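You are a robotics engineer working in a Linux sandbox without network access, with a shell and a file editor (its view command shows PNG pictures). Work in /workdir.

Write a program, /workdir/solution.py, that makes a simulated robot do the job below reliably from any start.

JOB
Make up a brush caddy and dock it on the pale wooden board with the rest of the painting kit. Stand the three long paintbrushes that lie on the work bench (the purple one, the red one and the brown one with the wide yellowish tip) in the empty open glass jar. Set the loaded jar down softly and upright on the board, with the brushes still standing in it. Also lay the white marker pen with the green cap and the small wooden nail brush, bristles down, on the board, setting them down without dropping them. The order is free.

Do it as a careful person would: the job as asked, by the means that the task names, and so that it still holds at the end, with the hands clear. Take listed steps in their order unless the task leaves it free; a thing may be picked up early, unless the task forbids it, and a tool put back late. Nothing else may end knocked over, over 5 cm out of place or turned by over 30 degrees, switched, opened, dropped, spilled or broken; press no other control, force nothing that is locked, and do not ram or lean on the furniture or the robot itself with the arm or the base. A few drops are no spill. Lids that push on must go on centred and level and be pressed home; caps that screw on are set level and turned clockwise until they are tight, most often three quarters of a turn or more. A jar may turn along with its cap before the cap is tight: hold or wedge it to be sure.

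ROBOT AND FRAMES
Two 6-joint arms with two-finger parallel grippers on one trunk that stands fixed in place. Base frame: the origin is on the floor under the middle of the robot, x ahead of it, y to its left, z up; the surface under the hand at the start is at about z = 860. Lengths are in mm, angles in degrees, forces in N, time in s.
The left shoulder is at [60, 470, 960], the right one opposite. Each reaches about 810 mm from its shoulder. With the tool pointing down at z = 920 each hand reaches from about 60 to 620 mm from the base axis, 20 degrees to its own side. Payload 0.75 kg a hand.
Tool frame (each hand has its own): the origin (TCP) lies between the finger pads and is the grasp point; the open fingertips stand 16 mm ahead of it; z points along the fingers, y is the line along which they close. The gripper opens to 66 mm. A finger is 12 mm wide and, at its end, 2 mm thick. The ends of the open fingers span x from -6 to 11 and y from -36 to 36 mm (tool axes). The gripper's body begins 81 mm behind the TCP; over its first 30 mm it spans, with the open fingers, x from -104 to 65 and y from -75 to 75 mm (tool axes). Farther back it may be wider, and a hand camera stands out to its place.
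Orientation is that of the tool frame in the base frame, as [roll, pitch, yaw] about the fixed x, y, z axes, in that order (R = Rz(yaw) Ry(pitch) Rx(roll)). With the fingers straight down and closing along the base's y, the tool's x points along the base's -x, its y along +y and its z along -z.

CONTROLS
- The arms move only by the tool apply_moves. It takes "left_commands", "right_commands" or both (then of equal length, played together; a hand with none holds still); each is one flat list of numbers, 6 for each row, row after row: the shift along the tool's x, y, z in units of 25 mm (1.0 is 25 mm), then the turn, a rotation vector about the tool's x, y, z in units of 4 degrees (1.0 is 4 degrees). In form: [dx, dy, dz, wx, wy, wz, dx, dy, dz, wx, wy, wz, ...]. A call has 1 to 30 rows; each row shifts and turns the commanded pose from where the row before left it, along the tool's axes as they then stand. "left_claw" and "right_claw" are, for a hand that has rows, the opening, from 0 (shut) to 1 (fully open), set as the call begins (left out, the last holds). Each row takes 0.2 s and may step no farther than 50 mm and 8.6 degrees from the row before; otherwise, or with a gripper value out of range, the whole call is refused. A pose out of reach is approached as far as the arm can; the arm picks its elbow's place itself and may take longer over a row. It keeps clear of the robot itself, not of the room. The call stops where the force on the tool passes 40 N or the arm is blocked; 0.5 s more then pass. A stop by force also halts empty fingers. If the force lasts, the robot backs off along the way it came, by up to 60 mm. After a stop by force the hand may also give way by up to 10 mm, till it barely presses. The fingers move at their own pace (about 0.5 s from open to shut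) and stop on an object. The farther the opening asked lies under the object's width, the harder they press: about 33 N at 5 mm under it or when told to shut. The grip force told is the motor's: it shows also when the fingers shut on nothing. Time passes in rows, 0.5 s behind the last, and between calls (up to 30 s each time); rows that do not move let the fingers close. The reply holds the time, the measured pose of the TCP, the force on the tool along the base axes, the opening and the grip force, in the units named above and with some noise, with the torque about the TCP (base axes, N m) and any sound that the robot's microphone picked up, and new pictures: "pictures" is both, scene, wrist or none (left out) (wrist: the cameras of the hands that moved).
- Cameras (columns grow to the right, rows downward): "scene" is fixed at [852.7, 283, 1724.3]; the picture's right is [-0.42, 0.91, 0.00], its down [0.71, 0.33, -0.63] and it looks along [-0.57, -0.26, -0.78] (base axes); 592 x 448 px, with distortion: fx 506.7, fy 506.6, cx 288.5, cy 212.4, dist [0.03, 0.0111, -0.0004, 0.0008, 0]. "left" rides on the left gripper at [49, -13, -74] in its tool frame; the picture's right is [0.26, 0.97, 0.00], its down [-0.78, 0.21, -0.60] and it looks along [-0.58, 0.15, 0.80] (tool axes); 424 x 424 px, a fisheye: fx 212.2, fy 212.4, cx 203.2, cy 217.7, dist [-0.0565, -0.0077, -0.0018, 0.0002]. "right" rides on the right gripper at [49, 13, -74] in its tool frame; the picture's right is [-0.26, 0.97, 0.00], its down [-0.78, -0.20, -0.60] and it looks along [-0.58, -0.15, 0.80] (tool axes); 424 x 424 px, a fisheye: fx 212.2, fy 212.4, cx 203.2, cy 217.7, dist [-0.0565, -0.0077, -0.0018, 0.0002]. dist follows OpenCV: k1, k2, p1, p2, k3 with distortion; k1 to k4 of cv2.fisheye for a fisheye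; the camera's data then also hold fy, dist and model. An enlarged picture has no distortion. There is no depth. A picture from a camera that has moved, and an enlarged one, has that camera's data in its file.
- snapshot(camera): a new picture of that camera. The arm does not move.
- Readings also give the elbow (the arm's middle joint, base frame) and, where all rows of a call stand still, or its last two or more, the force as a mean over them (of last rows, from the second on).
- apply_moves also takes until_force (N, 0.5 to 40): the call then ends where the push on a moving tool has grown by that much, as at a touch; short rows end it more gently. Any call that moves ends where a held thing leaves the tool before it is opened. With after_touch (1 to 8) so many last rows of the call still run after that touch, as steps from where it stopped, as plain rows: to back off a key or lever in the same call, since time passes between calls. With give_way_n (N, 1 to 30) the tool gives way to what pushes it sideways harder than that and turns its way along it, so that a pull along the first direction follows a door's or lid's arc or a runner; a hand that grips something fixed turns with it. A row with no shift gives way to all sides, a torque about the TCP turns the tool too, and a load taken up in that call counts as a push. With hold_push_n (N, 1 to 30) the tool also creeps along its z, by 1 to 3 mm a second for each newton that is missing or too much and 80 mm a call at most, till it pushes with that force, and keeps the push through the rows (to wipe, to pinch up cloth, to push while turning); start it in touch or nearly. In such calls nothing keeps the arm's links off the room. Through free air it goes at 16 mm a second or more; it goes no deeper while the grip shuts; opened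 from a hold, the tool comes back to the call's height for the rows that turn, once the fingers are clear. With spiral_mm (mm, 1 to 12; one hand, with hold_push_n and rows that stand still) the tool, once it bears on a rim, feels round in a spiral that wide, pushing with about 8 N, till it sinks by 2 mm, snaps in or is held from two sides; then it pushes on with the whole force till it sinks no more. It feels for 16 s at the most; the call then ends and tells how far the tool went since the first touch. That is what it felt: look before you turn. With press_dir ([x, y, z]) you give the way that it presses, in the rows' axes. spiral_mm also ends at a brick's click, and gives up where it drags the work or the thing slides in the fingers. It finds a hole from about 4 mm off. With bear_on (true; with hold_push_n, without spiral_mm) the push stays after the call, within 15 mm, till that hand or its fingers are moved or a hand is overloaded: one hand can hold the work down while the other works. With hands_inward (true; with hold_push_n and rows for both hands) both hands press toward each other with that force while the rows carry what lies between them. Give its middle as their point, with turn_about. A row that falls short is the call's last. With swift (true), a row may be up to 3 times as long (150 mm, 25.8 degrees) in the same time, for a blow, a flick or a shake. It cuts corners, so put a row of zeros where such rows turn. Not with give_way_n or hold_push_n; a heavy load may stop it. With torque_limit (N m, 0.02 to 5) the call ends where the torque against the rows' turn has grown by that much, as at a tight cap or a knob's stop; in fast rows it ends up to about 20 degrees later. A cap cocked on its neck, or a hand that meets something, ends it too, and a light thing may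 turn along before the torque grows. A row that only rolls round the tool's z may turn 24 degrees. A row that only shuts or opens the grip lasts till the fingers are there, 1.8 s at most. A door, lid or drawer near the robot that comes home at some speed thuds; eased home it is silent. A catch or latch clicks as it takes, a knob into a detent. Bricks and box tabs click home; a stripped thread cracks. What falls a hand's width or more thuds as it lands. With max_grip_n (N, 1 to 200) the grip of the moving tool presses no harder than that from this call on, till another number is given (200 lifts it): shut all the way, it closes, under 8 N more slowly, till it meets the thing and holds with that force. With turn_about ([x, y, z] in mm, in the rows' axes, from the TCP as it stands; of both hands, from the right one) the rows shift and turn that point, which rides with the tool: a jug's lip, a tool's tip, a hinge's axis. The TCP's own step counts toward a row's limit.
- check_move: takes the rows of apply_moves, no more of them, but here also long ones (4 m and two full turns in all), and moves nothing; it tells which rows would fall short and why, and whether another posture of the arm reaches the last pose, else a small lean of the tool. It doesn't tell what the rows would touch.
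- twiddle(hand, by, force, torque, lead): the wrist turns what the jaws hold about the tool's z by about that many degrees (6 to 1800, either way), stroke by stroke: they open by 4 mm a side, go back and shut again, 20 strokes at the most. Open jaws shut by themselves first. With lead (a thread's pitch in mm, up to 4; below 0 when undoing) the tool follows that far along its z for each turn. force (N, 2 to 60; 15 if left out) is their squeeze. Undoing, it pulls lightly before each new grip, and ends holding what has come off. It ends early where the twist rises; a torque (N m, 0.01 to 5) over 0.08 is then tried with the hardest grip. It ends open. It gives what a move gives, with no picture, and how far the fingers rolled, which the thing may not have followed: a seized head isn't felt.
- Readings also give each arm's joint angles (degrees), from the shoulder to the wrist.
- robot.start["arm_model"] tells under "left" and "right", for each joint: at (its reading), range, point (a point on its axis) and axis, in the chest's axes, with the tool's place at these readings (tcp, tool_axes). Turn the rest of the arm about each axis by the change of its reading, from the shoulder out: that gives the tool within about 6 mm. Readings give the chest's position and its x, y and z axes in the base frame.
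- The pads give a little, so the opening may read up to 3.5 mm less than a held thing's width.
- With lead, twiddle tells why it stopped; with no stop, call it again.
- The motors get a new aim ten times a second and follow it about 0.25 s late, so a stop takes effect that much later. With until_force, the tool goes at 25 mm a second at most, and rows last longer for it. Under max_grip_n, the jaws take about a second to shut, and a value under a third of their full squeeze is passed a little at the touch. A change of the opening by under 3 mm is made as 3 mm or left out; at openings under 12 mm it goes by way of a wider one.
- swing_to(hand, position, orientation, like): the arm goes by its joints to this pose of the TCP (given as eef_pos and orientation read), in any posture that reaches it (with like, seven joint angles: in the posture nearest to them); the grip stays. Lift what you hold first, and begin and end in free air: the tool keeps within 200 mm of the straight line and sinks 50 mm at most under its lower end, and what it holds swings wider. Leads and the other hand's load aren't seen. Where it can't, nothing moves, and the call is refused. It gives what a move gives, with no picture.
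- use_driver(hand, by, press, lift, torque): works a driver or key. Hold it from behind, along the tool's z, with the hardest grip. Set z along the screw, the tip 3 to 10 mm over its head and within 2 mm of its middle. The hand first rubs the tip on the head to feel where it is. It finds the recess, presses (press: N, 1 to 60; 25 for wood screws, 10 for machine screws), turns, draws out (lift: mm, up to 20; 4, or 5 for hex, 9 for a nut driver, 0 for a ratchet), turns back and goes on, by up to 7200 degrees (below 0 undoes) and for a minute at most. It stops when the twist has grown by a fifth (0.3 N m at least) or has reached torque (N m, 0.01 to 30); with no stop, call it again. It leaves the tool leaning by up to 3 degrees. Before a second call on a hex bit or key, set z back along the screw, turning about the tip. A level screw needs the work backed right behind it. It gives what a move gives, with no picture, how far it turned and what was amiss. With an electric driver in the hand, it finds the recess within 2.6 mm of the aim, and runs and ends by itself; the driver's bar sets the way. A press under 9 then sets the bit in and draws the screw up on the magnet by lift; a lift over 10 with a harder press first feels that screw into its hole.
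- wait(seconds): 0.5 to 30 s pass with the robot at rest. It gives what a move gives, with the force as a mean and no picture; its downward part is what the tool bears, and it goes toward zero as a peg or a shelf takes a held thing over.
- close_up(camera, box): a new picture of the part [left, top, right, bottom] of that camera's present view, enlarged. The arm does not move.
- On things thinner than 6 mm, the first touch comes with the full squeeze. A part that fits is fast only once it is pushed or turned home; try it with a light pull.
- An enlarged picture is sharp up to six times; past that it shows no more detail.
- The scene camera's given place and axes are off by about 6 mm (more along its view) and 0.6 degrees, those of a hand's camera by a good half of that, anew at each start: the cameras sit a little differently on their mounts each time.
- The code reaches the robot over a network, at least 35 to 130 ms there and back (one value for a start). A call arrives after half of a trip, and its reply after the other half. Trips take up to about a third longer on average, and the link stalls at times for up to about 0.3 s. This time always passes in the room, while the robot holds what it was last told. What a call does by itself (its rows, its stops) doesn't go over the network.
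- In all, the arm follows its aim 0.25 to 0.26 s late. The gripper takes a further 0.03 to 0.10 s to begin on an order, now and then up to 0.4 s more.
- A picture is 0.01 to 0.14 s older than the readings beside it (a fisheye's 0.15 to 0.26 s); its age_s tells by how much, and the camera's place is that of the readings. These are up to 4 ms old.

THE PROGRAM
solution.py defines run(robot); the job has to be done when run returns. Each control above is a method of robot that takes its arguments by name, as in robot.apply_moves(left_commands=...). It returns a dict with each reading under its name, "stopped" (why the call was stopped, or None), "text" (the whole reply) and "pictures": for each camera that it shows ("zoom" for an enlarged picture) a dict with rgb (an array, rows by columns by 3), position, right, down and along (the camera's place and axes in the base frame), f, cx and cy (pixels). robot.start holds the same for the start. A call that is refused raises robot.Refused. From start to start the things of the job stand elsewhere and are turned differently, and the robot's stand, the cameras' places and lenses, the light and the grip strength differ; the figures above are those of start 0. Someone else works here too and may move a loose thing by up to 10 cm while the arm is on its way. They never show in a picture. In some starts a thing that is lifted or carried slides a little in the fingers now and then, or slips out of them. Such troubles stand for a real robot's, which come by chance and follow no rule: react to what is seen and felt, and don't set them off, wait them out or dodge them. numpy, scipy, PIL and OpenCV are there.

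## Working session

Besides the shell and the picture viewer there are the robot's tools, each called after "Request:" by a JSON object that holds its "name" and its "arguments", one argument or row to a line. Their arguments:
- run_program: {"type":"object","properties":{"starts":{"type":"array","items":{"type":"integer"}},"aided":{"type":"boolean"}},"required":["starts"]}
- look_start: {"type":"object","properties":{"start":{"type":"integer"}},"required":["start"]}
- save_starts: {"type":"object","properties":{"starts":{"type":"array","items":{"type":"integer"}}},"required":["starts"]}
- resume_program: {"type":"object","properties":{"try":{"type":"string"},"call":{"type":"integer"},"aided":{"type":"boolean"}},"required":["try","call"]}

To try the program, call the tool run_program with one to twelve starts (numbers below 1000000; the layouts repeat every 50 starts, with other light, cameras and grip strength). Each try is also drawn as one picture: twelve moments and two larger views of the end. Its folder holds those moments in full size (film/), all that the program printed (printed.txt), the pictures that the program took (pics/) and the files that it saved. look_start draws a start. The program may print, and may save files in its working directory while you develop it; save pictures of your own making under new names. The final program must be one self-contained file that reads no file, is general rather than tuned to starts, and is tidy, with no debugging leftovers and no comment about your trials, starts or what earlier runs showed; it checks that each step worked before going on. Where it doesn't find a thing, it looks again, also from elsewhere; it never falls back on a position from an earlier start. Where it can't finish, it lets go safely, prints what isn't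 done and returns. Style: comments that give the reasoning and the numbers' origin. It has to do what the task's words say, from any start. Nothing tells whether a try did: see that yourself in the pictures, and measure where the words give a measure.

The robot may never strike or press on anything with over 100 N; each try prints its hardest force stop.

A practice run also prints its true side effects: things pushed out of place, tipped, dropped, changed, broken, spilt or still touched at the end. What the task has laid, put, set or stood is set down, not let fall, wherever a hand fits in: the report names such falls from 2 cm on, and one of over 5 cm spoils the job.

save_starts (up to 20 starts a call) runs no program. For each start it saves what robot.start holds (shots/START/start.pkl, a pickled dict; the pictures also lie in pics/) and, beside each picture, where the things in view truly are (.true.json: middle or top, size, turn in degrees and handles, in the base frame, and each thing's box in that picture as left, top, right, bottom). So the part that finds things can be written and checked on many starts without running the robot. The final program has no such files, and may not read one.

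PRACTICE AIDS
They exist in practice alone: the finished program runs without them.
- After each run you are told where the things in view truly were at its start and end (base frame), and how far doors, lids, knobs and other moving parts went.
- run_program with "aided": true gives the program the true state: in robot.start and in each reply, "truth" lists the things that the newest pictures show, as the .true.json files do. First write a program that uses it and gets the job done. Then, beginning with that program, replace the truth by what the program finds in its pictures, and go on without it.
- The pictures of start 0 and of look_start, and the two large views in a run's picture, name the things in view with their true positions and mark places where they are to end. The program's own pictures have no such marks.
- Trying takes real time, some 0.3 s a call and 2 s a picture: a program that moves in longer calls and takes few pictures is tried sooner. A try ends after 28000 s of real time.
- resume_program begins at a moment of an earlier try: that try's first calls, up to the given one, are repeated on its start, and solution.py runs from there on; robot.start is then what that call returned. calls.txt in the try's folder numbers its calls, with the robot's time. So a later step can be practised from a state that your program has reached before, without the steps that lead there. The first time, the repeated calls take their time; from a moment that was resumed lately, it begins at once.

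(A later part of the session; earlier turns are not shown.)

Request:
{"name": "run_program", "arguments": {
  "starts": [3039,3005,3038,3007,3013,3048,3002,3014,3023,3030,3044,3026]
}}

```text
start 3039: the program ran to its end; ended at 373 s after 223 calls; force stops 0; side effects: none; picture: runs/057_start3039/film.png
truly, at the start (base frame, mm): purple flat brush middle [453.0, 378.0, 865.0], turned -97.0 degrees; open empty jar middle [539.0, 127.0, 903.0], turned -40.0 degrees; red flat brush middle [354.0, 242.0, 865.0], turned -84.0 degrees; wide bristle brush middle [480.0, -256.0, 865.0], turned 88.0 degrees; birch painting panel middle [309.0, -10.0, 869.0], turned -180.0 degrees; marker pen middle [251.0, 201.0, 869.0], turned 95.0 degrees; nail brush middle [301.0, -199.0, 877.0], turned 179.0 degrees; red pigment jar middle [632.0, -83.0, 917.0], turned -90.0 degrees; red-stained jar lid middle [597.0, 12.0, 865.0], turned 90.0 degrees; pigment spoon middle [600.0, 275.0, 867.0], turned 5.0 degrees; lilac tissue middle [599.0, -203.0, 860.0], its own corners [[577.0, -126.0, 860.0], [526.0, -235.0, 860.0], [621.0, -279.0, 860.0], [672.0, -171.0, 860.0]], 100% lying open; pencil middle [621.0, -142.0, 863.0], turned 157.0 degrees; white tissue middle [597.0, -224.0, 861.0], its own corners [[568.0, -150.0, 861.0], [527.0, -262.0, 860.0], [625.0, -298.0, 860.0], [666.0, -186.0, 862.0]], 100% lying open; navy jar lid middle [634.0, 131.0, 865.0], turned -90.0 degrees
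truly, at the end (base frame, mm): purple flat brush middle [374.0, -24.0, 974.0], turned -2.0 degrees; open empty jar middle [351.0, -31.0, 921.0], turned -43.0 degrees; red flat brush middle [372.0, -34.0, 967.0], turned -9.0 degrees; wide bristle brush middle [370.0, -43.0, 971.0], turned -11.0 degrees; birch painting panel middle [309.0, -10.0, 869.0], turned -180.0 degrees; marker pen middle [311.0, 31.0, 887.0], turned 0.0 degrees; nail brush middle [266.0, -30.0, 895.0], turned 43.0 degrees; weighing dish middle [400.0, 590.0, 875.0], turned -90.0 degrees; recipe card middle [330.0, -730.0, 860.0], its own corners [[288.0, -669.0, 860.0], [296.0, -796.0, 860.0], [372.0, -791.0, 860.0], [363.0, -664.0, 860.0]], 100% lying open; batch stamp middle [480.0, -670.0, 899.0], turned -90.0 degrees; ink pad middle [380.0, -900.0, 868.0], turned -90.0 degrees
truly, parts that move: right hot plate heat dial turns from 210 (shut) to 0 (open) degrees: 210 at the start, 210 to 210 on the way, 210 at the end
The caddy and the kit are on the board.

start 3005: the program ran to its end; ended at 342 s after 200 calls; force stops 0; side effects: none; picture: runs/057_start3005/film.png
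truly, at the start (base frame, mm): purple flat brush middle [434.0, 170.0, 865.0], turned -92.0 degrees; open empty jar middle [493.0, -35.0, 903.0], turned -17.0 degrees; red flat brush middle [393.0, 224.0, 865.0], turned 86.0 degrees; wide bristle brush middle [469.0, -391.0, 865.0], turned 109.0 degrees; birch painting panel middle [319.0, -84.0, 869.0], turned -66.0 degrees; marker pen middle [259.0, 166.0, 869.0], turned 82.0 degrees; nail brush middle [287.0, -304.0, 877.0], turned 51.0 degrees; red pigment jar middle [632.0, -183.0, 917.0], turned -90.0 degrees; red-stained jar lid middle [597.0, -88.0, 865.0], turned 90.0 degrees; lilac tissue middle [599.0, -303.0, 860.0], its own corners [[577.0, -226.0, 860.0], [526.0, -335.0, 860.0], [621.0, -379.0, 860.0], [672.0, -271.0, 860.0]], 100% lying open; pigment spoon middle [600.0, 175.0, 867.0], turned 5.0 degrees; navy jar lid middle [634.0, 31.0, 865.0], turned -90.0 degrees; white tissue middle [597.0, -324.0, 861.0], its own corners [[568.0, -250.0, 861.0], [527.0, -362.0, 860.0], [625.0, -398.0, 860.0], [666.0, -286.0, 862.0]], 100% lying open; pencil middle [621.0, -242.0, 863.0], turned 157.0 degrees
truly, at the end (base frame, mm): purple flat brush middle [377.0, -111.0, 973.0], turned -5.0 degrees; open empty jar middle [353.0, -114.0, 921.0], turned -16.0 degrees; red flat brush middle [371.0, -101.0, 970.0], turned 1.0 degrees; wide bristle brush middle [373.0, -123.0, 970.0], turned -15.0 degrees; birch painting panel middle [319.0, -83.0, 869.0], turned -66.0 degrees; marker pen middle [277.0, -101.0, 887.0], turned 115.0 degrees; nail brush middle [321.0, -25.0, 895.0], turned -107.0 degrees; weighing dish middle [400.0, 490.0, 875.0], turned -90.0 degrees; recipe card middle [330.0, -830.0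, 860.0], its own corners [[288.0, -769.0, 860.0], [296.0, -896.0, 860.0], [372.0, -891.0, 860.0], [363.0, -764.0, 860.0]], 100% lying open; batch stamp middle [480.0, -770.0, 899.0], turned -90.0 degrees
truly, parts that move: right hot plate heat dial turns from 210 (shut) to 0 (open) degrees: 210 at the start, 210 to 210 on the way, 210 at the end
The caddy and the kit are on the board.

start 3038: the program ran to its end; ended at 313 s after 182 calls; force stops 0; side effects: none; picture: runs/057_start3038/film.png
truly, at the start (base frame, mm): purple flat brush middle [352.0, 211.0, 865.0], turned -88.0 degrees; open empty jar middle [404.0, -5.0, 903.0], turned 87.0 degrees; red flat brush middle [395.0, 161.0, 865.0], turned 86.0 degrees; wide bristle brush middle [371.0, -297.0, 865.0], turned -57.0 degrees; birch painting panel middle [389.0, -123.0, 869.0], turned 177.0 degrees; marker pen middle [258.0, 134.0, 869.0], turned -85.0 degrees; nail brush middle [230.0, -281.0, 877.0], turned 119.0 degrees; red pigment jar middle [582.0, -183.0, 917.0], turned -90.0 degrees; red-stained jar lid middle [547.0, -88.0, 865.0], turned 90.0 degrees; pencil middle [571.0, -242.0, 863.0], turned 157.0 degrees; lilac tissue middle [549.0, -303.0, 860.0], its own corners [[527.0, -226.0, 860.0], [476.0, -335.0, 860.0], [571.0, -379.0, 860.0], [622.0, -271.0, 860.0]], 100% lying open; violet pigment jar middle [620.0, -108.0, 917.0], turned -90.0 degrees; white tissue middle [547.0, -324.0, 861.0], its own corners [[518.0, -250.0, 861.0], [477.0, -362.0, 860.0], [575.0, -398.0, 860.0], [616.0, -286.0, 862.0]], 100% lying open; ochre pigment jar middle [643.0, -228.0, 918.0], turned -90.0 degrees; navy jar lid middle [584.0, 31.0, 865.0], turned -90.0 degrees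; pigment spoon middle [550.0, 175.0, 867.0], turned 5.0 degrees
truly, at the end (base frame, mm): purple flat brush middle [459.0, -93.0, 975.0], turned 2.0 degrees; open empty jar middle [438.0, -104.0, 921.0], turned 87.0 degrees; red flat brush middle [459.0, -103.0, 967.0], turned -6.0 degrees; wide bristle brush middle [457.0, -114.0, 970.0], turned -14.0 degrees; birch painting panel middle [389.0, -123.0, 869.0], turned 177.0 degrees; marker pen middle [375.0, -164.0, 887.0], turned 176.0 degrees; nail brush middle [352.0, -104.0, 895.0], turned -45.0 degrees; weighing dish middle [350.0, 490.0, 875.0], turned -90.0 degrees; recipe card middle [280.0, -830.0, 860.0], its own corners [[238.0, -769.0, 860.0], [246.0, -896.0, 860.0], [322.0, -891.0, 860.0], [313.0, -764.0, 860.0]], 100% lying open; batch stamp middle [430.0, -770.0, 899.0], turned -90.0 degrees
truly, parts that move: right hot plate heat dial turns from 210 (shut) to 0 (open) degrees: 210 at the start, 210 to 210 on the way, 210 at the end
The caddy and the kit are on the board.

start 3007: the program ran to its end; ended at 330 s after 201 calls; force stops 0; side effects: none; picture: runs/057_start3007/film.png
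truly, at the start (base frame, mm): purple flat brush middle [521.0, 160.0, 865.0], turned 78.0 degrees; open empty jar middle [514.0, -2.0, 903.0], turned 85.0 degrees; red flat brush middle [398.0, 319.0, 865.0], turned 90.0 degrees; wide bristle brush middle [445.0, -138.0, 865.0], turned 169.0 degrees; birch painting panel middle [358.0, 9.0, 869.0], turned 86.0 degrees; marker pen middle [317.0, 269.0, 869.0], turned -101.0 degrees; nail brush middle [412.0, -268.0, 877.0], turned 146.0 degrees
truly, at the end (base frame, mm): purple flat brush middle [402.0, 63.0, 974.0], turned 10.0 degrees; open empty jar middle [380.0, 53.0, 921.0], turned 86.0 degrees; red flat brush middle [401.0, 53.0, 967.0], turned 3.0 degrees; wide bristle brush middle [387.0, 57.0, 976.0], turned 34.0 degrees; birch painting panel middle [358.0, 9.0, 869.0], turned 86.0 degrees; marker pen middle [311.0, 12.0, 887.0], turned 90.0 degrees; nail brush middle [371.0, -25.0, 895.0], turned -50.0 degrees; recipe card middle [380.0, -730.0, 860.0], its own corners [[338.0, -669.0, 860.0], [346.0, -796.0, 860.0], [422.0, -791.0, 860.0], [413.0, -664.0, 860.0]], 100% lying open; batch stamp middle [530.0, -670.0, 899.0], turned -90.0 degrees
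The caddy and the kit are on the board.

start 3013: the program ran to its end; ended at 628 s after 357 calls; force stops 0; side effects: none; picture: runs/057_start3013/film.png
truly, at the start (base frame, mm): purple flat brush middle [590.0, 203.0, 865.0], turned 5.0 degrees; open empty jar middle [552.0, 59.0, 903.0], turned -39.0 degrees; red flat brush middle [425.0, 397.0, 865.0], turned 155.0 degrees; wide bristle brush middle [495.0, -194.0, 865.0], turned -74.0 degrees; birch painting panel middle [421.0, 34.0, 869.0], turned 94.0 degrees; marker pen middle [308.0, 286.0, 869.0], turned 88.0 degrees; nail brush middle [384.0, -244.0, 877.0], turned 23.0 degrees; recipe card middle [380.0, -730.0, 860.0], its own corners [[338.0, -669.0, 860.0], [347.0, -796.0, 860.0], [422.0, -791.0, 860.0], [413.0, -664.0, 860.0]], 100% lying open; batch stamp middle [530.0, -670.0, 899.0], turned -90.0 degrees
truly, at the end (base frame, mm): purple flat brush middle [479.0, -17.0, 974.0], turned -20.0 degrees; open empty jar middle [455.0, -18.0, 921.0], turned -60.0 degrees; red flat brush middle [474.0, -27.0, 967.0], turned -27.0 degrees; wide bristle brush middle [470.0, -35.0, 971.0], turned -29.0 degrees; birch painting panel middle [421.0, 34.0, 869.0], turned 94.0 degrees; marker pen middle [382.0, 23.0, 886.0], turned -89.0 degrees; nail brush middle [456.0, 58.0, 895.0], turned -129.0 degrees; recipe card middle [380.0, -730.0, 860.0], its own corners [[338.0, -669.0, 860.0], [347.0, -796.0, 860.0], [422.0, -791.0, 860.0], [413.0, -664.0, 860.0]], 100% lying open; weighing dish middle [450.0, 590.0, 875.0], turned -90.0 degrees; batch stamp middle [530.0, -670.0, 899.0], turned -90.0 degrees
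truly, parts that move: right hot plate heat dial turns from 210 (shut) to 0 (open) degrees: 210 at the start, 210 to 210 on the way, 210 at the end
The caddy and the kit are on the board.

start 3048: the program ran to its end; ended at 342 s after 198 calls; force stops 0; side effects: none; picture: runs/057_start3048/film.png
truly, at the start (base frame, mm): purple flat brush middle [440.0, 220.0, 865.0], turned -90.0 degrees; open empty jar middle [459.0, 59.0, 903.0], turned 23.0 degrees; red flat brush middle [374.0, 261.0, 865.0], turned -89.0 degrees; wide bristle brush middle [446.0, -305.0, 865.0], turned 72.0 degrees; birch painting panel middle [331.0, -9.0, 869.0], turned -94.0 degrees; marker pen middle [274.0, 311.0, 869.0], turned 98.0 degrees; nail brush middle [338.0, -294.0, 877.0], turned -98.0 degrees; red pigment jar middle [632.0, -133.0, 917.0], turned -90.0 degrees; red-stained jar lid middle [597.0, -37.0, 865.0], turned 90.0 degrees
truly, at the end (base frame, mm): purple flat brush middle [383.0, 45.0, 975.0], turned 0.0 degrees; open empty jar middle [361.0, 35.0, 921.0], turned 22.0 degrees; red flat brush middle [382.0, 35.0, 966.0], turned -1.0 degrees; wide bristle brush middle [381.0, 26.0, 971.0], turned 0.0 degrees; birch painting panel middle [331.0, -9.0, 869.0], turned -94.0 degrees; marker pen middle [288.0, -4.0, 887.0], turned 86.0 degrees; nail brush middle [347.0, -46.0, 895.0], turned -51.0 degrees; weighing dish middle [400.0, 540.0, 875.0], turned -90.0 degrees; mortar middle [386.0, 710.0, 905.0], turned -60.0 degrees; recipe card middle [330.0, -780.0, 860.0], its own corners [[288.0, -719.0, 860.0], [297.0, -846.0, 860.0], [372.0, -841.0, 860.0], [363.0, -714.0, 860.0]], 100% lying open; porcelain muller middle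 [535.0, 560.0, 911.0], turned -90.0 degrees
truly, parts that move: right hot plate heat dial turns from 210 (shut) to 0 (open) degrees: 210 at the start, 210 to 210 on the way, 210 at the end
Looking again: the nail brush is not where it was
The caddy and the kit are on the board.

start 3002: the program ran to its end; ended at 396 s after 231 calls; force stops 0; side effects: none; picture: runs/057_start3002/film.png
truly, at the start (base frame, mm): purple flat brush middle [390.0, 170.0, 865.0], turned -90.0 degrees; open empty jar middle [430.0, -33.0, 903.0], turned 177.0 degrees; red flat brush middle [314.0, 240.0, 865.0], turned 107.0 degrees; wide bristle brush middle [446.0, -183.0, 865.0], turned 90.0 degrees; birch painting panel middle [283.0, -49.0, 869.0], turned -104.0 degrees; marker pen middle [259.0, 87.0, 869.0], turned -172.0 degrees; nail brush middle [311.0, -335.0, 877.0], turned 176.0 degrees; red-stained jar lid middle [547.0, -87.0, 865.0], turned 90.0 degrees; red pigment jar middle [582.0, -183.0, 917.0], turned -90.0 degrees; pigment spoon middle [550.0, 175.0, 867.0], turned 5.0 degrees; navy jar lid middle [584.0, 31.0, 865.0], turned -90.0 degrees; violet pigment jar middle [620.0, -108.0, 917.0], turned -90.0 degrees; pencil middle [571.0, -242.0, 863.0], turned 157.0 degrees; lilac tissue middle [549.0, -303.0, 860.0], its own corners [[527.0, -226.0, 860.0], [476.0, -334.0, 860.0], [571.0, -379.0, 860.0], [622.0, -271.0, 860.0]], 100% lying open; white tissue middle [547.0, -324.0, 861.0], its own corners [[518.0, -250.0, 861.0], [477.0, -362.0, 860.0], [575.0, -398.0, 860.0], [616.0, -286.0, 862.0]], 100% lying open; violet-stained jar lid middle [621.0, -32.0, 865.0], turned 90.0 degrees
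truly, at the end (base frame, mm): purple flat brush middle [339.0, -2.0, 974.0], turned -8.0 degrees; open empty jar middle [316.0, -8.0, 921.0], turned 176.0 degrees; red flat brush middle [336.0, -12.0, 967.0], turned -8.0 degrees; wide bristle brush middle [334.0, -21.0, 971.0], turned -11.0 degrees; birch painting panel middle [283.0, -48.0, 869.0], turned -104.0 degrees; marker pen middle [238.0, -43.0, 888.0], turned 78.0 degrees; nail brush middle [291.0, -86.0, 895.0], turned 117.0 degrees; weighing dish middle [350.0, 490.0, 875.0], turned -90.0 degrees; recipe card middle [280.0, -830.0, 860.0], its own corners [[238.0, -769.0, 860.0], [247.0, -896.0, 860.0], [322.0, -891.0, 860.0], [313.0, -764.0, 860.0]], 100% lying open; porcelain muller middle [485.0, 510.0, 911.0], turned -90.0 degrees
truly, parts that move: right hot plate heat dial turns from 210 (shut) to 0 (open) degrees: 210 at the start, 210 to 210 on the way, 210 at the end
Looking again: the purple brush is not where it was
The caddy and the kit are on the board.

start 3014: the program ran to its end; ended at 377 s after 210 calls; force stops 0; side effects: none; picture: runs/057_start3014/film.png
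truly, at the start (base frame, mm): purple flat brush middle [431.0, 308.0, 865.0], turned 120.0 degrees; open empty jar middle [531.0, 97.0, 903.0], turned -40.0 degrees; red flat brush middle [350.0, 220.0, 865.0], turned -90.0 degrees; wide bristle brush middle [496.0, -259.0, 865.0], turned -100.0 degrees; birch painting panel middle [324.0, -35.0, 869.0], turned -103.0 degrees; marker pen middle [290.0, 229.0, 869.0], turned -72.0 degrees; nail brush middle [343.0, -224.0, 877.0], turned 94.0 degrees; red pigment jar middle [632.0, -133.0, 917.0], turned -90.0 degrees; red-stained jar lid middle [597.0, -37.0, 865.0], turned 90.0 degrees
truly, at the end (base frame, mm): purple flat brush middle [379.0, 1.0, 973.0], turned -8.0 degrees; open empty jar middle [356.0, 7.0, 921.0], turned -41.0 degrees; red flat brush middle [376.0, 12.0, 967.0], turned -4.0 degrees; wide bristle brush middle [372.0, -9.0, 972.0], turned -16.0 degrees; birch painting panel middle [326.0, -36.0, 869.0], turned -103.0 degrees; marker pen middle [279.0, -18.0, 887.0], turned 78.0 degrees; nail brush middle [334.0, -76.0, 895.0], turned -62.0 degrees; pestle middle [357.0, 729.0, 954.0], turned -34.0 degrees; weighing dish middle [400.0, 540.0, 875.0], turned -90.0 degrees; mortar middle [386.0, 710.0, 905.0], turned -60.0 degrees; recipe card middle [330.0, -780.0, 860.0], its own corners [[288.0, -719.0, 860.0], [297.0, -846.0, 860.0], [372.0, -841.0, 860.0], [363.0, -714.0, 860.0]], 100% lying open; batch stamp middle [480.0, -720.0, 899.0], turned -90.0 degrees; porcelain muller middle [535.0, 560.0, 911.0], turned -90.0 degrees
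truly, parts that move: right hot plate heat dial turns from 210 (shut) to 0 (open) degrees: 210 at the start, 210 to 210 on the way, 210 at the end
Looking again: the red brush is not where it was
The caddy and the kit are on the board.

start 3023: the program ran to its end; ended at 327 s after 203 calls; force stops 0; side effects: none; picture: runs/057_start3023/film.png
truly, at the start (base frame, mm): purple flat brush middle [412.0, 310.0, 865.0], turned -80.0 degrees; open empty jar middle [417.0, -44.0, 903.0], turned -106.0 degrees; red flat brush middle [308.0, 248.0, 865.0], turned 68.0 degrees; wide bristle brush middle [410.0, -304.0, 865.0], turned 90.0 degrees; birch painting panel middle [262.0, -6.0, 869.0], turned -68.0 degrees; marker pen middle [218.0, 184.0, 869.0], turned -93.0 degrees; nail brush middle [352.0, -304.0, 877.0], turned -92.0 degrees; red pigment jar middle [582.0, -133.0, 917.0], turned -90.0 degrees; red-stained jar lid middle [547.0, -37.0, 865.0], turned 90.0 degrees; violet pigment jar middle [620.0, -58.0, 917.0], turned -90.0 degrees; pencil middle [571.0, -192.0, 863.0], turned 157.0 degrees; navy jar lid middle [584.0, 81.0, 865.0], turned -90.0 degrees; lilac tissue middle [549.0, -253.0, 860.0], its own corners [[527.0, -176.0, 860.0], [476.0, -284.0, 860.0], [571.0, -329.0, 860.0], [622.0, -221.0, 860.0]], 100% lying open; pigment spoon middle [550.0, 225.0, 867.0], turned 5.0 degrees; white tissue middle [547.0, -274.0, 861.0], its own corners [[518.0, -200.0, 861.0], [477.0, -312.0, 860.0], [575.0, -348.0, 860.0], [616.0, -236.0, 862.0]], 100% lying open; ochre pigment jar middle [644.0, -178.0, 918.0], turned -90.0 degrees
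truly, at the end (base frame, mm): purple flat brush middle [323.0, -35.0, 974.0], turned -1.0 degrees; open empty jar middle [300.0, -42.0, 921.0], turned -106.0 degrees; red flat brush middle [315.0, -25.0, 971.0], turned 5.0 degrees; wide bristle brush middle [321.0, -46.0, 969.0], turned -7.0 degrees; birch painting panel middle [262.0, -6.0, 869.0], turned -68.0 degrees; marker pen middle [218.0, -22.0, 887.0], turned 111.0 degrees; nail brush middle [268.0, 34.0, 895.0], turned -109.0 degrees; weighing dish middle [350.0, 540.0, 875.0], turned -90.0 degrees; recipe card middle [280.0, -780.0, 860.0], its own corners [[238.0, -719.0, 860.0], [247.0, -846.0, 860.0], [322.0, -841.0, 860.0], [313.0, -714.0, 860.0]], 100% lying open
truly, parts that move: right hot plate heat dial turns from 210 (shut) to 0 (open) degrees: 210 at the start, 210 to 210 on the way, 210 at the end
The caddy and the kit are on the board.

start 3030: the program ran to its end; ended at 346 s after 201 calls; force stops 0; side effects: none; picture: runs/057_start3030/film.png
truly, at the start (base frame, mm): purple flat brush middle [418.0, 233.0, 865.0], turned -88.0 degrees; open empty jar middle [414.0, 36.0, 903.0], turned 116.0 degrees; red flat brush middle [309.0, 324.0, 865.0], turned -68.0 degrees; wide bristle brush middle [427.0, -178.0, 865.0], turned 70.0 degrees; birch painting panel middle [278.0, -1.0, 869.0], turned -93.0 degrees; marker pen middle [202.0, 275.0, 869.0], turned 95.0 degrees; nail brush middle [316.0, -198.0, 877.0], turned 175.0 degrees; red pigment jar middle [582.0, -83.0, 917.0], turned -90.0 degrees; red-stained jar lid middle [547.0, 13.0, 865.0], turned 90.0 degrees; pigment spoon middle [550.0, 275.0, 867.0], turned 5.0 degrees; lilac tissue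 middle [549.0, -203.0, 860.0], its own corners [[527.0, -126.0, 860.0], [476.0, -234.0, 860.0], [571.0, -279.0, 860.0], [622.0, -171.0, 860.0]], 100% lying open; navy jar lid middle [584.0, 131.0, 865.0], turned -90.0 degrees; white tissue middle [547.0, -224.0, 861.0], its own corners [[518.0, -150.0, 861.0], [477.0, -262.0, 860.0], [575.0, -298.0, 860.0], [616.0, -186.0, 862.0]], 100% lying open; pencil middle [571.0, -142.0, 863.0], turned 157.0 degrees; violet pigment jar middle [620.0, -8.0, 917.0], turned -90.0 degrees; ochre pigment jar middle [644.0, -128.0, 918.0], turned -90.0 degrees
truly, at the end (base frame, mm): purple flat brush middle [319.0, 38.0, 979.0], turned -8.0 degrees; open empty jar middle [307.0, 33.0, 921.0], turned 117.0 degrees; red flat brush middle [324.0, 48.0, 971.0], turned 4.0 degrees; wide bristle brush middle [328.0, 38.0, 969.0], turned 14.0 degrees; birch painting panel middle [277.0, 0.0, 869.0], turned -93.0 degrees; marker pen middle [251.0, 1.0, 886.0], turned 82.0 degrees; nail brush middle [293.0, -37.0, 895.0], turned -53.0 degrees; recipe card middle [280.0, -730.0, 860.0], its own corners [[238.0, -669.0, 860.0], [247.0, -796.0, 860.0], [322.0, -791.0, 860.0], [313.0, -664.0, 860.0]], 100% lying open; batch stamp middle [430.0, -670.0, 899.0], turned -90.0 degrees; porcelain muller middle [485.0, 610.0, 911.0], turned -90.0 degrees; ink pad middle [330.0, -900.0, 868.0], turned -90.0 degrees
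Looking again: the marker is not where it was
The caddy and the kit are on the board.

start 3044: the program ran to its end; ended at 344 s after 193 calls; force stops 0; side effects: none; picture: runs/057_start3044/film.png
truly, at the start (base frame, mm): purple flat brush middle [416.0, 208.0, 865.0], turned -111.0 degrees; open empty jar middle [493.0, 46.0, 903.0], turned -102.0 degrees; red flat brush middle [350.0, 170.0, 865.0], turned -90.0 degrees; wide bristle brush middle [458.0, -288.0, 865.0], turned -97.0 degrees; birch painting panel middle [325.0, -60.0, 869.0], turned -22.0 degrees; marker pen middle [261.0, 221.0, 869.0], turned -101.0 degrees; nail brush middle [307.0, -356.0, 877.0], turned -63.0 degrees; red pigment jar middle [632.0, -183.0, 917.0], turned -90.0 degrees; red-stained jar lid middle [597.0, -87.0, 865.0], turned 90.0 degrees; lilac tissue middle [599.0, -303.0, 860.0], its own corners [[577.0, -226.0, 860.0], [526.0, -334.0, 860.0], [621.0, -379.0, 860.0], [672.0, -271.0, 860.0]], 100% lying open; pencil middle [621.0, -242.0, 863.0], turned 157.0 degrees; white tissue middle [597.0, -324.0, 861.0], its own corners [[568.0, -250.0, 861.0], [527.0, -362.0, 860.0], [625.0, -398.0, 860.0], [666.0, -286.0, 862.0]], 100% lying open; violet pigment jar middle [670.0, -108.0, 917.0], turned -90.0 degrees; ochre pigment jar middle [694.0, -228.0, 918.0], turned -90.0 degrees; pigment spoon middle [600.0, 175.0, 867.0], turned 5.0 degrees; navy jar lid middle [634.0, 31.0, 865.0], turned -90.0 degrees
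truly, at the end (base frame, mm): purple flat brush middle [383.0, -91.0, 972.0], turned 3.0 degrees; open empty jar middle [359.0, -93.0, 921.0], turned -101.0 degrees; red flat brush middle [378.0, -82.0, 969.0], turned 2.0 degrees; wide bristle brush middle [379.0, -101.0, 974.0], turned 20.0 degrees; birch painting panel middle [326.0, -58.0, 869.0], turned -21.0 degrees; marker pen middle [342.0, -13.0, 887.0], turned 155.0 degrees; nail brush middle [283.0, -53.0, 895.0], turned -161.0 degrees; recipe card middle [330.0, -830.0, 860.0], its own corners [[288.0, -769.0, 860.0], [297.0, -896.0, 860.0], [372.0, -891.0, 860.0], [363.0, -764.0, 860.0]], 100% lying open; batch stamp middle [480.0, -770.0, 899.0], turned -90.0 degrees
Looking again: the marker is not where it was
The caddy and the kit are on the board.

start 3026: the program ran to its end; ended at 334 s after 192 calls; force stops 0; side effects: none; picture: runs/057_start3026/film.png
truly, at the start (base frame, mm): purple flat brush middle [433.0, 254.0, 865.0], turned -92.0 degrees; open empty jar middle [462.0, 48.0, 903.0], turned 7.0 degrees; red flat brush middle [377.0, 224.0, 865.0], turned -100.0 degrees; wide bristle brush middle [482.0, -119.0, 865.0], turned 90.0 degrees; birch painting panel middle [340.0, -10.0, 869.0], turned -90.0 degrees; marker pen middle [254.0, 290.0, 869.0], turned 89.0 degrees; nail brush middle [278.0, -315.0, 877.0], turned 83.0 degrees; red-stained jar lid middle [597.0, -38.0, 865.0], turned 90.0 degrees; red pigment jar middle [632.0, -133.0, 917.0], turned -90.0 degrees; pigment spoon middle [600.0, 225.0, 867.0], turned 5.0 degrees; navy jar lid middle [634.0, 81.0, 865.0], turned -90.0 degrees; violet pigment jar middle [670.0, -58.0, 917.0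], turned -90.0 degrees; weighing dish middle [400.0, 540.0, 875.0], turned -90.0 degrees
truly, at the end (base frame, mm): purple flat brush middle [383.0, 52.0, 974.0], turned 21.0 degrees; open empty jar middle [364.0, 36.0, 921.0], turned 12.0 degrees; red flat brush middle [384.0, 40.0, 966.0], turned 12.0 degrees; wide bristle brush middle [384.0, 28.0, 971.0], turned 1.0 degrees; birch painting panel middle [340.0, -10.0, 869.0], turned -90.0 degrees; marker pen middle [295.0, -11.0, 887.0], turned 91.0 degrees; nail brush middle [358.0, -49.0, 895.0], turned -51.0 degrees; weighing dish middle [400.0, 540.0, 875.0], turned -90.0 degrees; recipe card middle [330.0, -780.0, 860.0], its own corners [[288.0, -719.0, 860.0], [296.0, -846.0, 860.0], [372.0, -841.0, 860.0], [363.0, -714.0, 860.0]], 100% lying open; batch stamp middle [480.0, -720.0, 899.0], turned -90.0 degrees; porcelain muller middle [535.0, 560.0, 911.0], turned -90.0 degrees
The caddy and the kit are on the board.
```

View /workdir/runs/057_start3013/film.png

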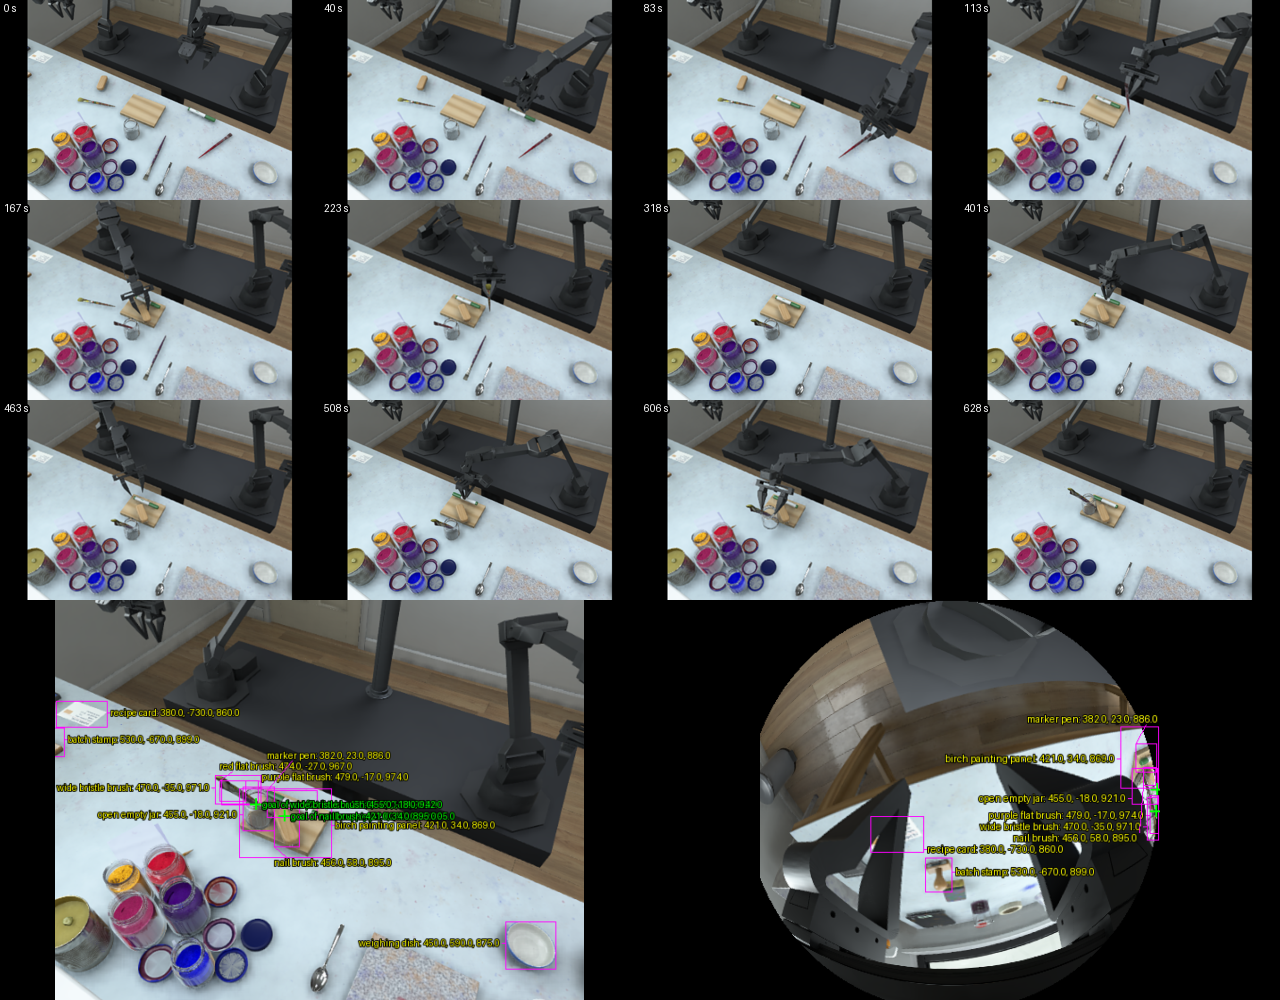

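```bash
cd /workdir && cat runs/057_start3013/printed.txt; ls runs/057_start3013; wc -l runs/057_start3013/calls.txt; head -c 1500 runs/057_start3013/calls.txt; sed -n 1330,1691p solution.py
```

```text
The caddy and the kit are on the board.
calls.txt
film
film.png
pics
printed.txt
solution.py
357 runs/057_start3013/calls.txt
1 2.8 s apply_moves
2 4.6 s apply_moves
3 4.7 s close_up
4 8.4 s apply_moves
5 8.6 s close_up
6 12.3 s apply_moves
7 12.5 s close_up
8 16.3 s apply_moves
9 16.4 s close_up
10 20.3 s apply_moves
11 20.4 s snapshot
12 21.1 s close_up
13 21.7 s close_up
14 22.3 s close_up
15 23.3 s close_up
16 27.5 s close_up
17 28.0 s close_up
18 31.3 s close_up
19 33.2 s close_up
20 39.7 s apply_moves
21 41.3 s apply_moves
22 42.4 s apply_moves
23 43.5 s apply_moves
24 46.0 s apply_moves
25 48.4 s apply_moves
26 49.5 s apply_moves
27 50.5 s apply_moves
28 52.1 s apply_moves
29 53.6 s apply_moves
30 54.7 s apply_moves
31 58.0 s apply_moves
32 58.8 s apply_moves
33 59.0 s snapshot
34 59.1 s close_up
35 60.2 s apply_moves
36 61.1 s apply_moves
37 62.3 s apply_moves
38 64.7 s apply_moves
39 67.2 s apply_moves
40 67.3 s close_up
41 69.0 s apply_moves
42 71.2 s apply_moves
43 75.0 s apply_moves
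44 75.1 s snapshot
45 75.3 s close_up
46 76.6 s close_up
47 82.8 s apply_moves
48 84.6 s apply_moves
49 85.8 s apply_moves
50 88.3 s apply_moves
51 90.7 s apply_moves
52 92.4 s apply_moves
53 93.8 s apply_moves
54 94.0 s snapshot
55 100.5 s apply_moves
56 101.3 s apply_moves
57 102.8 s apply_moves
58 105.2 s apply_moves
59 107.6 s apply_moves
60 110.1 s apply_moves
61 110.2 s close_up
62 111.7 s apply_moves
63 113.4 s apply_moves
64 115.5 s apply_moves
65 116.3 s apply_moves
66 117.3 s apply_moves
67 117.4 s close_up
68 118.8 s apply_moves
69 118.9 s close_up
70 120.7 s apply_moves
71 122.7 s apply_moves
72 1        """Shut the fingers on a thing and raise it."""
        name, kind = grasp.name, THINGS[grasp.name]
        arm.grip(0)
        if arm.gap > kind["width"] + 1.5 or arm.reply["stopped"]:
            # A fingertip has caught on the bench or its edge, or on the jar's shoulder.
            arm.grip(kind["gap"])
            arm.go(arm.p + UP * kind["spare"], step=2, within=1.5)
            arm.grip(0)
        if not -7 < arm.gap - kind["width"] < 8 or arm.reply["stopped"]:    # the pads give by up to 3.5 mm
            gap = arm.gap
            arm.grip(kind["gap"])
            arm.go(arm.p - arm.R[:, 2] * 50, step=10)
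            raise Trouble("the fingers did not get the %s (opening %.0f mm)" % (name, gap))
        arm.held, self.origin = grasp.rolled(grasp.roll), self.scene.seen.pop(name)
        self.origin.yaw += grasp.azimuth - arm.held.azimuth
        self.offset = arm.p - arm.held.at(self.origin)[0]
        self.scene.standing.pop(name, None)
        self.placed.discard(name)
        arm.go(arm.p + UP * height, step=8, within=4)
        if not arm.holds():
            raise Trouble("the %s has left the fingers" % name)

    def home_in(self, arm, thing, reach):
        """A flat thing fitted anew in the hand camera's picture."""
        name, view = thing.name, arm.view()
        fit = scan(view, name, thing.p, reach, thing.yaw + np.arange(-8, 9), 1, axes=turn(UP, thing.yaw))[0]
        shift = fit.p - self.scene.seen[name].p
        if fit.score < THINGS[name]["near"] or np.linalg.norm(shift) > 40:
            if not wood_on_wood(thing):     # there it may only be too faint, and the jar must not be set on it
                self.scene.misses.append(self.scene.seen.pop(name))
            raise Trouble("the %s is not where it was" % name)
        if name in BRUSHES:
            # A dark edge beyond the bristles can pass for more brush. Lengthwise the arm seldom errs by over 15 mm.
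            fit.p -= heading(fit.yaw) * max(shift @ heading(fit.yaw) - 15, 0)
        return fit

    def pick(self, arm, grasp):
        """Pick up a thing that lies flat, homing in on it with the hand camera."""
        name, kind = grasp.name, THINGS[grasp.name]
        thing = self.scene.seen[name]
        self.travel(arm, *grasp.at(thing, HOVER), gap=kind["gap"], look="wrist")
        # The arm errs by up to 30 mm. The search goes farther along the thing, and all round a faint
        # one, so that a thing that has been moved is not taken for a partial match at its old place.
        thing = self.home_in(arm, thing, 60 if wood_on_wood(thing) else (60, 25))
        if name in BRUSHES:             # with one end hidden from the fixed camera, it may have been taken end for end
            whole = refine(arm.view(), thing, reach=25, swing=2)
            if abs(wrap(whole.yaw - thing.yaw)) > 90 and whole.lead > self.scene.seen[name].lead:
                self.scene.seen[name] = whole
                raise Trouble("the %s lies the other way round" % name)
        arm.go(*grasp.at(thing, 22), step=15, within=3, look="wrist")
        thing = self.home_in(arm, thing, 10 if wood_on_wood(thing) else (60, 25))
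        arm.go(*grasp.at(thing, 10), step=8)
        if name == "nail brush":        # held by its wood alone, so that the fingers will stay above the marker
            arm.go(*grasp.at(thing), step=5, within=2.5)
        else:                           # the fingertips have to get down to the bench
            lowest = grasp.at(thing, -15)[0][2]
            arm.touch_down(lowest)
            if grasp.roll:              # the lower finger of a rolled hand rises as they close
                arm.grip(kind["width"] + 9)
                arm.touch_down(lowest)
        if name == "marker" and self.scene.near_edge(name):
            # A fingertip that has sunk beyond the edge would catch there, while the other rolls the marker toward it.
            arm.go(arm.p + UP * kind["spare"], step=2, within=1.5)
        self.lift(arm, grasp, 30)

    def check_jar(self):
        """A close-up of the jar, and whether the jar shows in it; if it does, it has to be where it was last seen."""
        jar = self.scene.seen["jar"]
        view = self.scene.jar_close_up(jar)
        clear = self.scene.unblocked(view)
        shows = not self.scene.hidden(clear, jar)
        if shows and fit_rim(clear, jar, 6).score < THINGS["jar"]["enough"] - 0.1:
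            raise Trouble("the jar is not where it was")
        return view, shows

    def pick_jar(self, arm, grasp):
        """Take the jar by its neck, which the fingers clear by 4 mm a side."""
        jar, reach = self.scene.seen["jar"], 26
        level, heights = jar.p[2], []
        self.travel(arm, *self.planner.before_jar(grasp, jar), gap=FULL_GAP, within=3, look="wrist")
        # Without the fixed camera's word, the first match has to be better than any chance one.
        needed = THINGS["jar"]["near"] if self.check_jar()[1] else 0.3
        # The hand points some degrees off its reading and so drifts as it slides in: it looks again on the way.
        for distance in (30, 14, 0):
            jar = fit_jar(arm.view(), jar, reach)
            if jar.score < needed:
                raise Trouble("the jar does not show between the fingers")
            # The neck is only 15 mm high. With the fingers at its middle, the fit puts the jar 8 mm under its
            # level; of the rest, 0.7 is the arm's error. The fingers are lowered more readily than raised:
            # on the shoulder they only have to grip again, but at the rim they would flick the jar away.
            heights.append(jar.p[2] - level + 8)
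            jar_level = level + np.clip(0.7 * np.mean(heights), -12, 4)
            (p, R), reach, needed = grasp.at(jar, jar_level - jar.p[2]), 8, THINGS["jar"]["near"]
            arm.go(p + distance * heading(grasp.azimuth), R, step=7, within=2, look="wrist" if distance else None)
        self.lift(arm, grasp, 18)

    @staticmethod
    def lower(arm, p, R):
        """Bring the held thing down over a pose till it bears."""
        arm.go(p + UP * 20, R, step=6, within=2.5)
        arm.go(p + UP * 14, R, step=3)
        if not arm.touch_down(p[2] - 35) or not arm.holds():
            raise Trouble("the %s did not come to rest" % arm.held.name)

    def let_go(self, arm, spot):
        """Open just enough to free the thing that rests at a spot, and draw back."""
        name, scene = spot.name, self.scene
        arm.grip(min(THINGS[name]["width"] + 12, FULL_GAP))
        arm.held = None
        scene.seen[name] = Sighting(name, spot.p, 0 if name == "jar" else spot.yaw)
        scene.standing.pop(name, None)
        if name == "jar":
            scene.standing = {brush: azimuth + spot.yaw for brush, azimuth in scene.standing.items()}
        arm.go(arm.p - arm.R[:, 2] * 60, step=10)

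    def over_origin(self, arm):
        """Bring the held thing back to just above where it came from."""
        p, R = arm.held.at(self.origin, 25)
        self.travel(arm, p + self.offset, R, step=12 if arm.held.name == "jar" else 25)

    def put_back(self):
        """Empty the hands after a step that went wrong."""
        for arm in self.arms.values():
            if arm.holds():
                self.over_origin(arm)
                p, R = arm.held.at(self.origin)
                self.lower(arm, p + self.offset, R)
                self.let_go(arm, self.origin)
            elif arm.held:      # it has slipped out, and may stand right between the fingers
                self.let_go(arm, Sighting(arm.held.name, at_height(arm.p, BENCH_Z)))

    def laid(self):
        """The things that have been set on the board. Each move is a risk, so the third need not be as neat."""
        return [name for name in LAYOUT
                if name in self.placed and self.scene.on_board(name, overhang=6 if self.tries[name] < 3 else 12)]

    def load_error(self, arm, spot, height):
        """How far beside a spot the held thing appears, if it is that high over it; nothing if it doesn't show."""
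        scene, believed = self.scene, Sighting(spot.name, spot.p + UP * height, spot.yaw)
        if spot.name == "nail brush":   # the hand hides it from the fixed camera, but the hand camera sees the board
            arm.grip(0, rows=1, look="wrist")
            board, held = scene.seen["board"], Sighting(spot.name, spot.p + arm.p - arm.held.at(spot)[0], spot.yaw)
            view = scene.apart_from(arm.view(), "board").without([held.body(5)])
            fit = scan(view, "board", board.p + UP * (held.p - believed.p), 35, board.yaw + np.arange(-6, 7, 2), 1.5)[0]
            error = at_height(board.place((held.p - fit.p) @ turn(UP, fit.yaw))[0] - spot.p, 0)
            # A third of the board's edge has to be in sight, and the error no more than the arm can make.
            return error * (fit.score > 0.15 and np.linalg.norm(error) < 25)
        if spot.name == "jar":
            fit = fit_rim(scene.jar_close_up(believed), believed, 18)
        else:
            view = scene.close_up(believed.p + UP * 15, 95)
            fit = scan(view, spot.name, believed.p, 26, believed.yaw + np.array([-3, 0, 3]), 1)[0]
        return (fit.p - believed.p) * (fit.score > 0.3)     # the fingers always hide a part

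    def set_down(self, arm, spot, p, R):
        """Set the held thing on its spot, for which the tool should come to about that pose."""
        # In the air its height is as unsure as its place: it is taken to be at the nearest point of its line of sight.
        error, sight = self.load_error(arm, spot, arm.p[2] - p[2]), unit(spot.p - self.scene.overview.position)
        self.lower(arm, at_height(arm.p - error + sight * (sight @ error), p[2]), R)
        # At rest its height is known.
        error = self.load_error(arm, spot, 0)
        if np.linalg.norm(error) > 6:
            p = arm.p - error
            arm.go(arm.p + UP * 20, R, step=6)
            self.lower(arm, p, R)
        self.let_go(arm, spot)

    def bring_to_board(self, arm, grasp, spots):
        """Set the held thing down on the board, which is checked once more from just above it."""
        name, scene = grasp.name, self.scene
        # The arm errs in height as it did at the pick; sideways only if the hand goes neither far nor round.
        offset = self.offset * (1 if name == "jar" else UP)
        for _ in range(3):
            cost, way = self.planner.setting(grasp, self.planner.roomiest(name, spots)[1])
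            if cost == np.inf:
                break
            hold, spot = way
            p, R = hold.at(spot)
            self.travel(arm, p + offset + UP * 25, R, step=12 if name == "jar" else 20, within=4)
            if not scene.board_moved():
                self.set_down(arm, spot, p + offset, R)
                self.placed.add(name)
                return
            self.over_origin(arm)
            scene.survey()
            if "board" not in scene.seen:
                break
            spots = self.planner.layout()
        raise Trouble("the %s cannot be brought to the board" % name)

    def gauge(self, arm, grasp, azimuth):
        """How far the held brush's tip is from where the readings put it, and whether that is known sideways too.

        The arm and the grip may each put its height off by 20 mm, and one camera can't tell that from an error to the
        side. So the brush is stood on the bench: then its height is felt, and its tip is seen on a plain ground."""
        spot = self.planner.gauging_spot(grasp, azimuth)
        if spot is None:
            return np.zeros(3), False
        p, R = grasp.upright(spot, azimuth, HANGING_LEAN)
        self.travel(arm, p + UP * 55, R, step=30, within=6)
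        arm.go(p + UP * 32, R, step=8)
        touched = arm.touch_down(p[2] - 32)
        believed = arm.p + arm.R @ R.T @ (spot - p)
        shift, score = fit_tip(self.scene.close_up(spot + UP * 30, 90), at_height(believed, BENCH_Z), azimuth, 35)
        arm.go(at_height(p, arm.p[2] + 60), R, step=20)
        if not touched or not arm.holds() or believed[2] > BENCH_Z + 40:
            raise Trouble("the %s has slipped in the fingers" % grasp.name)
        seen = score > 0.8
        return UP * (BENCH_Z - believed[2]) + shift * seen, seen

    def sight_tip(self, arm, pose, tip, azimuth, before, reach):
        """How far the held brush's tip appears from `tip`, where the pose should put it, and the score."""
        view = self.check_jar()[0]
        p, R = pose
        return fit_tip(view, arm.p + arm.R @ R.T @ (tip - p), azimuth, reach, before)

    def tip_error(self, arm, grasp, azimuth, error, before, reach):
        """Hold the brush on end beside the jar's mouth and see how far its tip is off to the side, and how surely."""
        jar, axis = self.scene.seen["jar"], hanging(azimuth)

        def paleness(tip):      # the dark handle shows best against the bench, the brightest thing in blue
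            axes = np.column_stack([axis, unit(np.cross(axis, before.position - tip))])
            colours, seen = before.sample(View.grid(tip + 25 * axis, (55, 14), 2, axes))
            return np.mean(np.minimum(colours[..., 2], 1) * seen)

        def pose(tip):
            return grasp.upright(tip - error, azimuth, HANGING_LEAN)

        tips = [jar.p + UP * (JAR_HEIGHT + 25) + 45 * heading(azimuth + swing) for swing in range(120, 241, 30)]
        tips = [tip for tip in tips if reachable(arm.side, *pose(tip)) is not None]
        best = None, 0.0
        for tip in sorted(tips, key=paleness, reverse=True)[:3]:
            self.travel(arm, *pose(tip), step=30, within=4)
            best = max(best, self.sight_tip(arm, pose(tip), tip, azimuth, before, reach), key=lambda found: found[1])
            if best[1] > CLEAR_TIP:
                break
        return best

    def aim_at_jar(self, arm, grasp, azimuth, before):
        """Bring the held brush's tip over the jar's mouth; gives the poses that lead in from there."""
        scene, jar = self.scene, self.scene.seen["jar"]
        error, gauged = self.gauge(arm, grasp, azimuth)
        # On the way from the gauging spot, the arm's error changes by 10 mm at most. To look no farther
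        # than that keeps the shaft from passing for the tip where the tip itself is faint.
        shift, surety = self.tip_error(arm, grasp, azimuth, error, before, (9, 15) if gauged else 35)
        if surety < (FAINT_TIP / 2 if gauged else FAINT_TIP):
            raise Trouble("the tip of the %s does not show" % grasp.name)
        if gauged and surety < CLEAR_TIP:       # a faint sighting tells less than the gauging did
            shift = np.zeros(3)
        # A brush goes in beside those before it, not onto them, if the aim is sure enough for that.
        foot = jar.p + heading(azimuth + 90) * SIGN[arm.side] * (8 if scene.standing and surety > CLEAR_TIP else 0)
        tips = [(foot + UP * height - heading(azimuth) * near, lean) for height, near, lean in WAY_IN]
        # Over the mouth, standing brushes may hide the tip, which looks like an error along the line
        # of sight. So after a clear sighting, it is only checked across that line.
        reach = (3, 20) if gauged or surety > CLEAR_TIP else 35
        for _ in range(3):
            error = error + shift
            poses = [grasp.upright(tip - error, azimuth, lean) for tip, lean in tips]
            arm.go(*poses[0], step=15, within=3)
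            shift, score = self.sight_tip(arm, poses[0], tips[0][0], azimuth, before, reach)
            if score < CLEAR_TIP or np.linalg.norm(shift) < 5:
                return poses
        raise Trouble("the tip of the %s does not stay over the jar" % grasp.name)

    def lower_into_jar(self, arm, poses):
        """Lower the brush till its tip is about 5 mm above the jar's floor, let go and draw back."""
        try:
            arm.go(*poses[1], step=10)
            arm.go(*poses[2], step=8)
            if arm.p[2] > poses[2][0][2] + 12:
                raise Trouble("the %s does not go into the jar" % arm.held.name)
        except Trouble:
            if arm.holds():
                for pose in poses[1::-1]:
                    arm.go(*pose, step=10)
                raise
        arm.grip(24)
        arm.held = None
        arm.go(arm.p - arm.R[:, 2] * 70, step=15)

    def stand_in_jar(self, arm, grasp):
        """Pick a brush up and stand it in the jar, handle first."""
        name, scene = grasp.name, self.scene
        # The backdrop against which the tip will be sighted, taken while no hand is in front of it.
        before = scene.unblocked(scene.jar_close_up(scene.seen["jar"])).without([scene.seen[name].body(3)])
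        azimuth = self.planner.standing(grasp)[1]
        self.pick(arm, grasp)
        poses = self.aim_at_jar(arm, grasp, azimuth, before)
        scene.standing[name] = azimuth      # from here on, even a slip would leave it in the jar
        self.placed.discard("jar")          # the jar is to be set down with all three in it
        self.lower_into_jar(arm, poses)

    def move(self, grasp, spots):
        """Pick a thing up and bring it to its place."""
        arm = self.arms[grasp.side]
        if grasp.name in BRUSHES:
            self.stand_in_jar(arm, grasp)
        else:
            (self.pick_jar if grasp.name == "jar" else self.pick)(arm, grasp)
            self.bring_to_board(arm, grasp, spots)

    def undone(self):
        done = self.laid() + [name for name in self.scene.standing if name not in self.scene.seen]
        return [name for name in ("marker", "nail brush", *BRUSHES, "jar") if name not in done]

    def step(self):
        """Look at the bench and move the thing that is easiest now; False if there is none left to try.

        The board's things come first, while the hand has room there, and the jar comes last."""
        scene, planner = self.scene, self.planner
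        self.put_back()
        self.park()
        scene.survey()
        for name in dict.fromkeys(["board", "jar", *self.undone()]):
            if name not in scene.seen and self.searches[name] < SEARCHES:
                self.searches[name] += 1
                self.search(name)
        spots = {}
        if "board" in scene.seen:
            spots = planner.layout()
            self.placed.discard(planner.in_the_way([name for name in self.laid() if self.tries[name] < 3], spots))
        ready = [name for name in self.undone() if self.tries[name] < TRIES
                 and name in scene.seen and ("jar" if name in BRUSHES else "board") in scene.seen]
        plans = {name: planner.best_grasp(name, spots.get(name)) for name in ready}
        plans = {name: plan for name, plan in plans.items() if plan[0] < TOO_TIGHT}
        jar_plan = plans.pop("jar", (np.inf, None))
        order = {"marker": 0, "nail brush": 10}
        _, name = cheapest((plans[name][0] + order.get(name, 20) + 8 * self.tries[name], name) for name in plans)
        cost, grasp = plans.get(name, (np.inf, None))
        # A jar that stands out of a hand's reach, or in its way, is brought to the board first.
        if cost > 7 and jar_plan[0] < np.inf and (
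                cost == np.inf or not scene.on_board("jar") and planner.cost_after_docking(name, spots) < cost - 6):
            cost, grasp = jar_plan
        if cost == np.inf:
            return False
        self.tries[grasp.name] += 1
        self.failed.append(grasp)       # till it has worked
        self.move(grasp, spots)
        self.failed.pop()
        return True


def run(robot):
    job = Job(robot)

    def attempt(action):
        """What the action returns, or True if it went wrong, so that the work goes on."""
        try:
            return action()
        except (Trouble, robot.Refused) as trouble:
            print("Looking again:", trouble)
            return True

    attempt(job.calibrate)
    for _ in range(ROUNDS):
        if not attempt(job.step):
            break
    attempt(job.put_back)
    attempt(job.park)
    # Without the jar in sight, nothing tells that the brushes still stand in it.
    undone = dict.fromkeys(job.undone() + BRUSHES * ("jar" not in job.scene.seen))
    print("Not in place: " + ", ".join(undone) if undone else "The caddy and the kit are on the board.")
```

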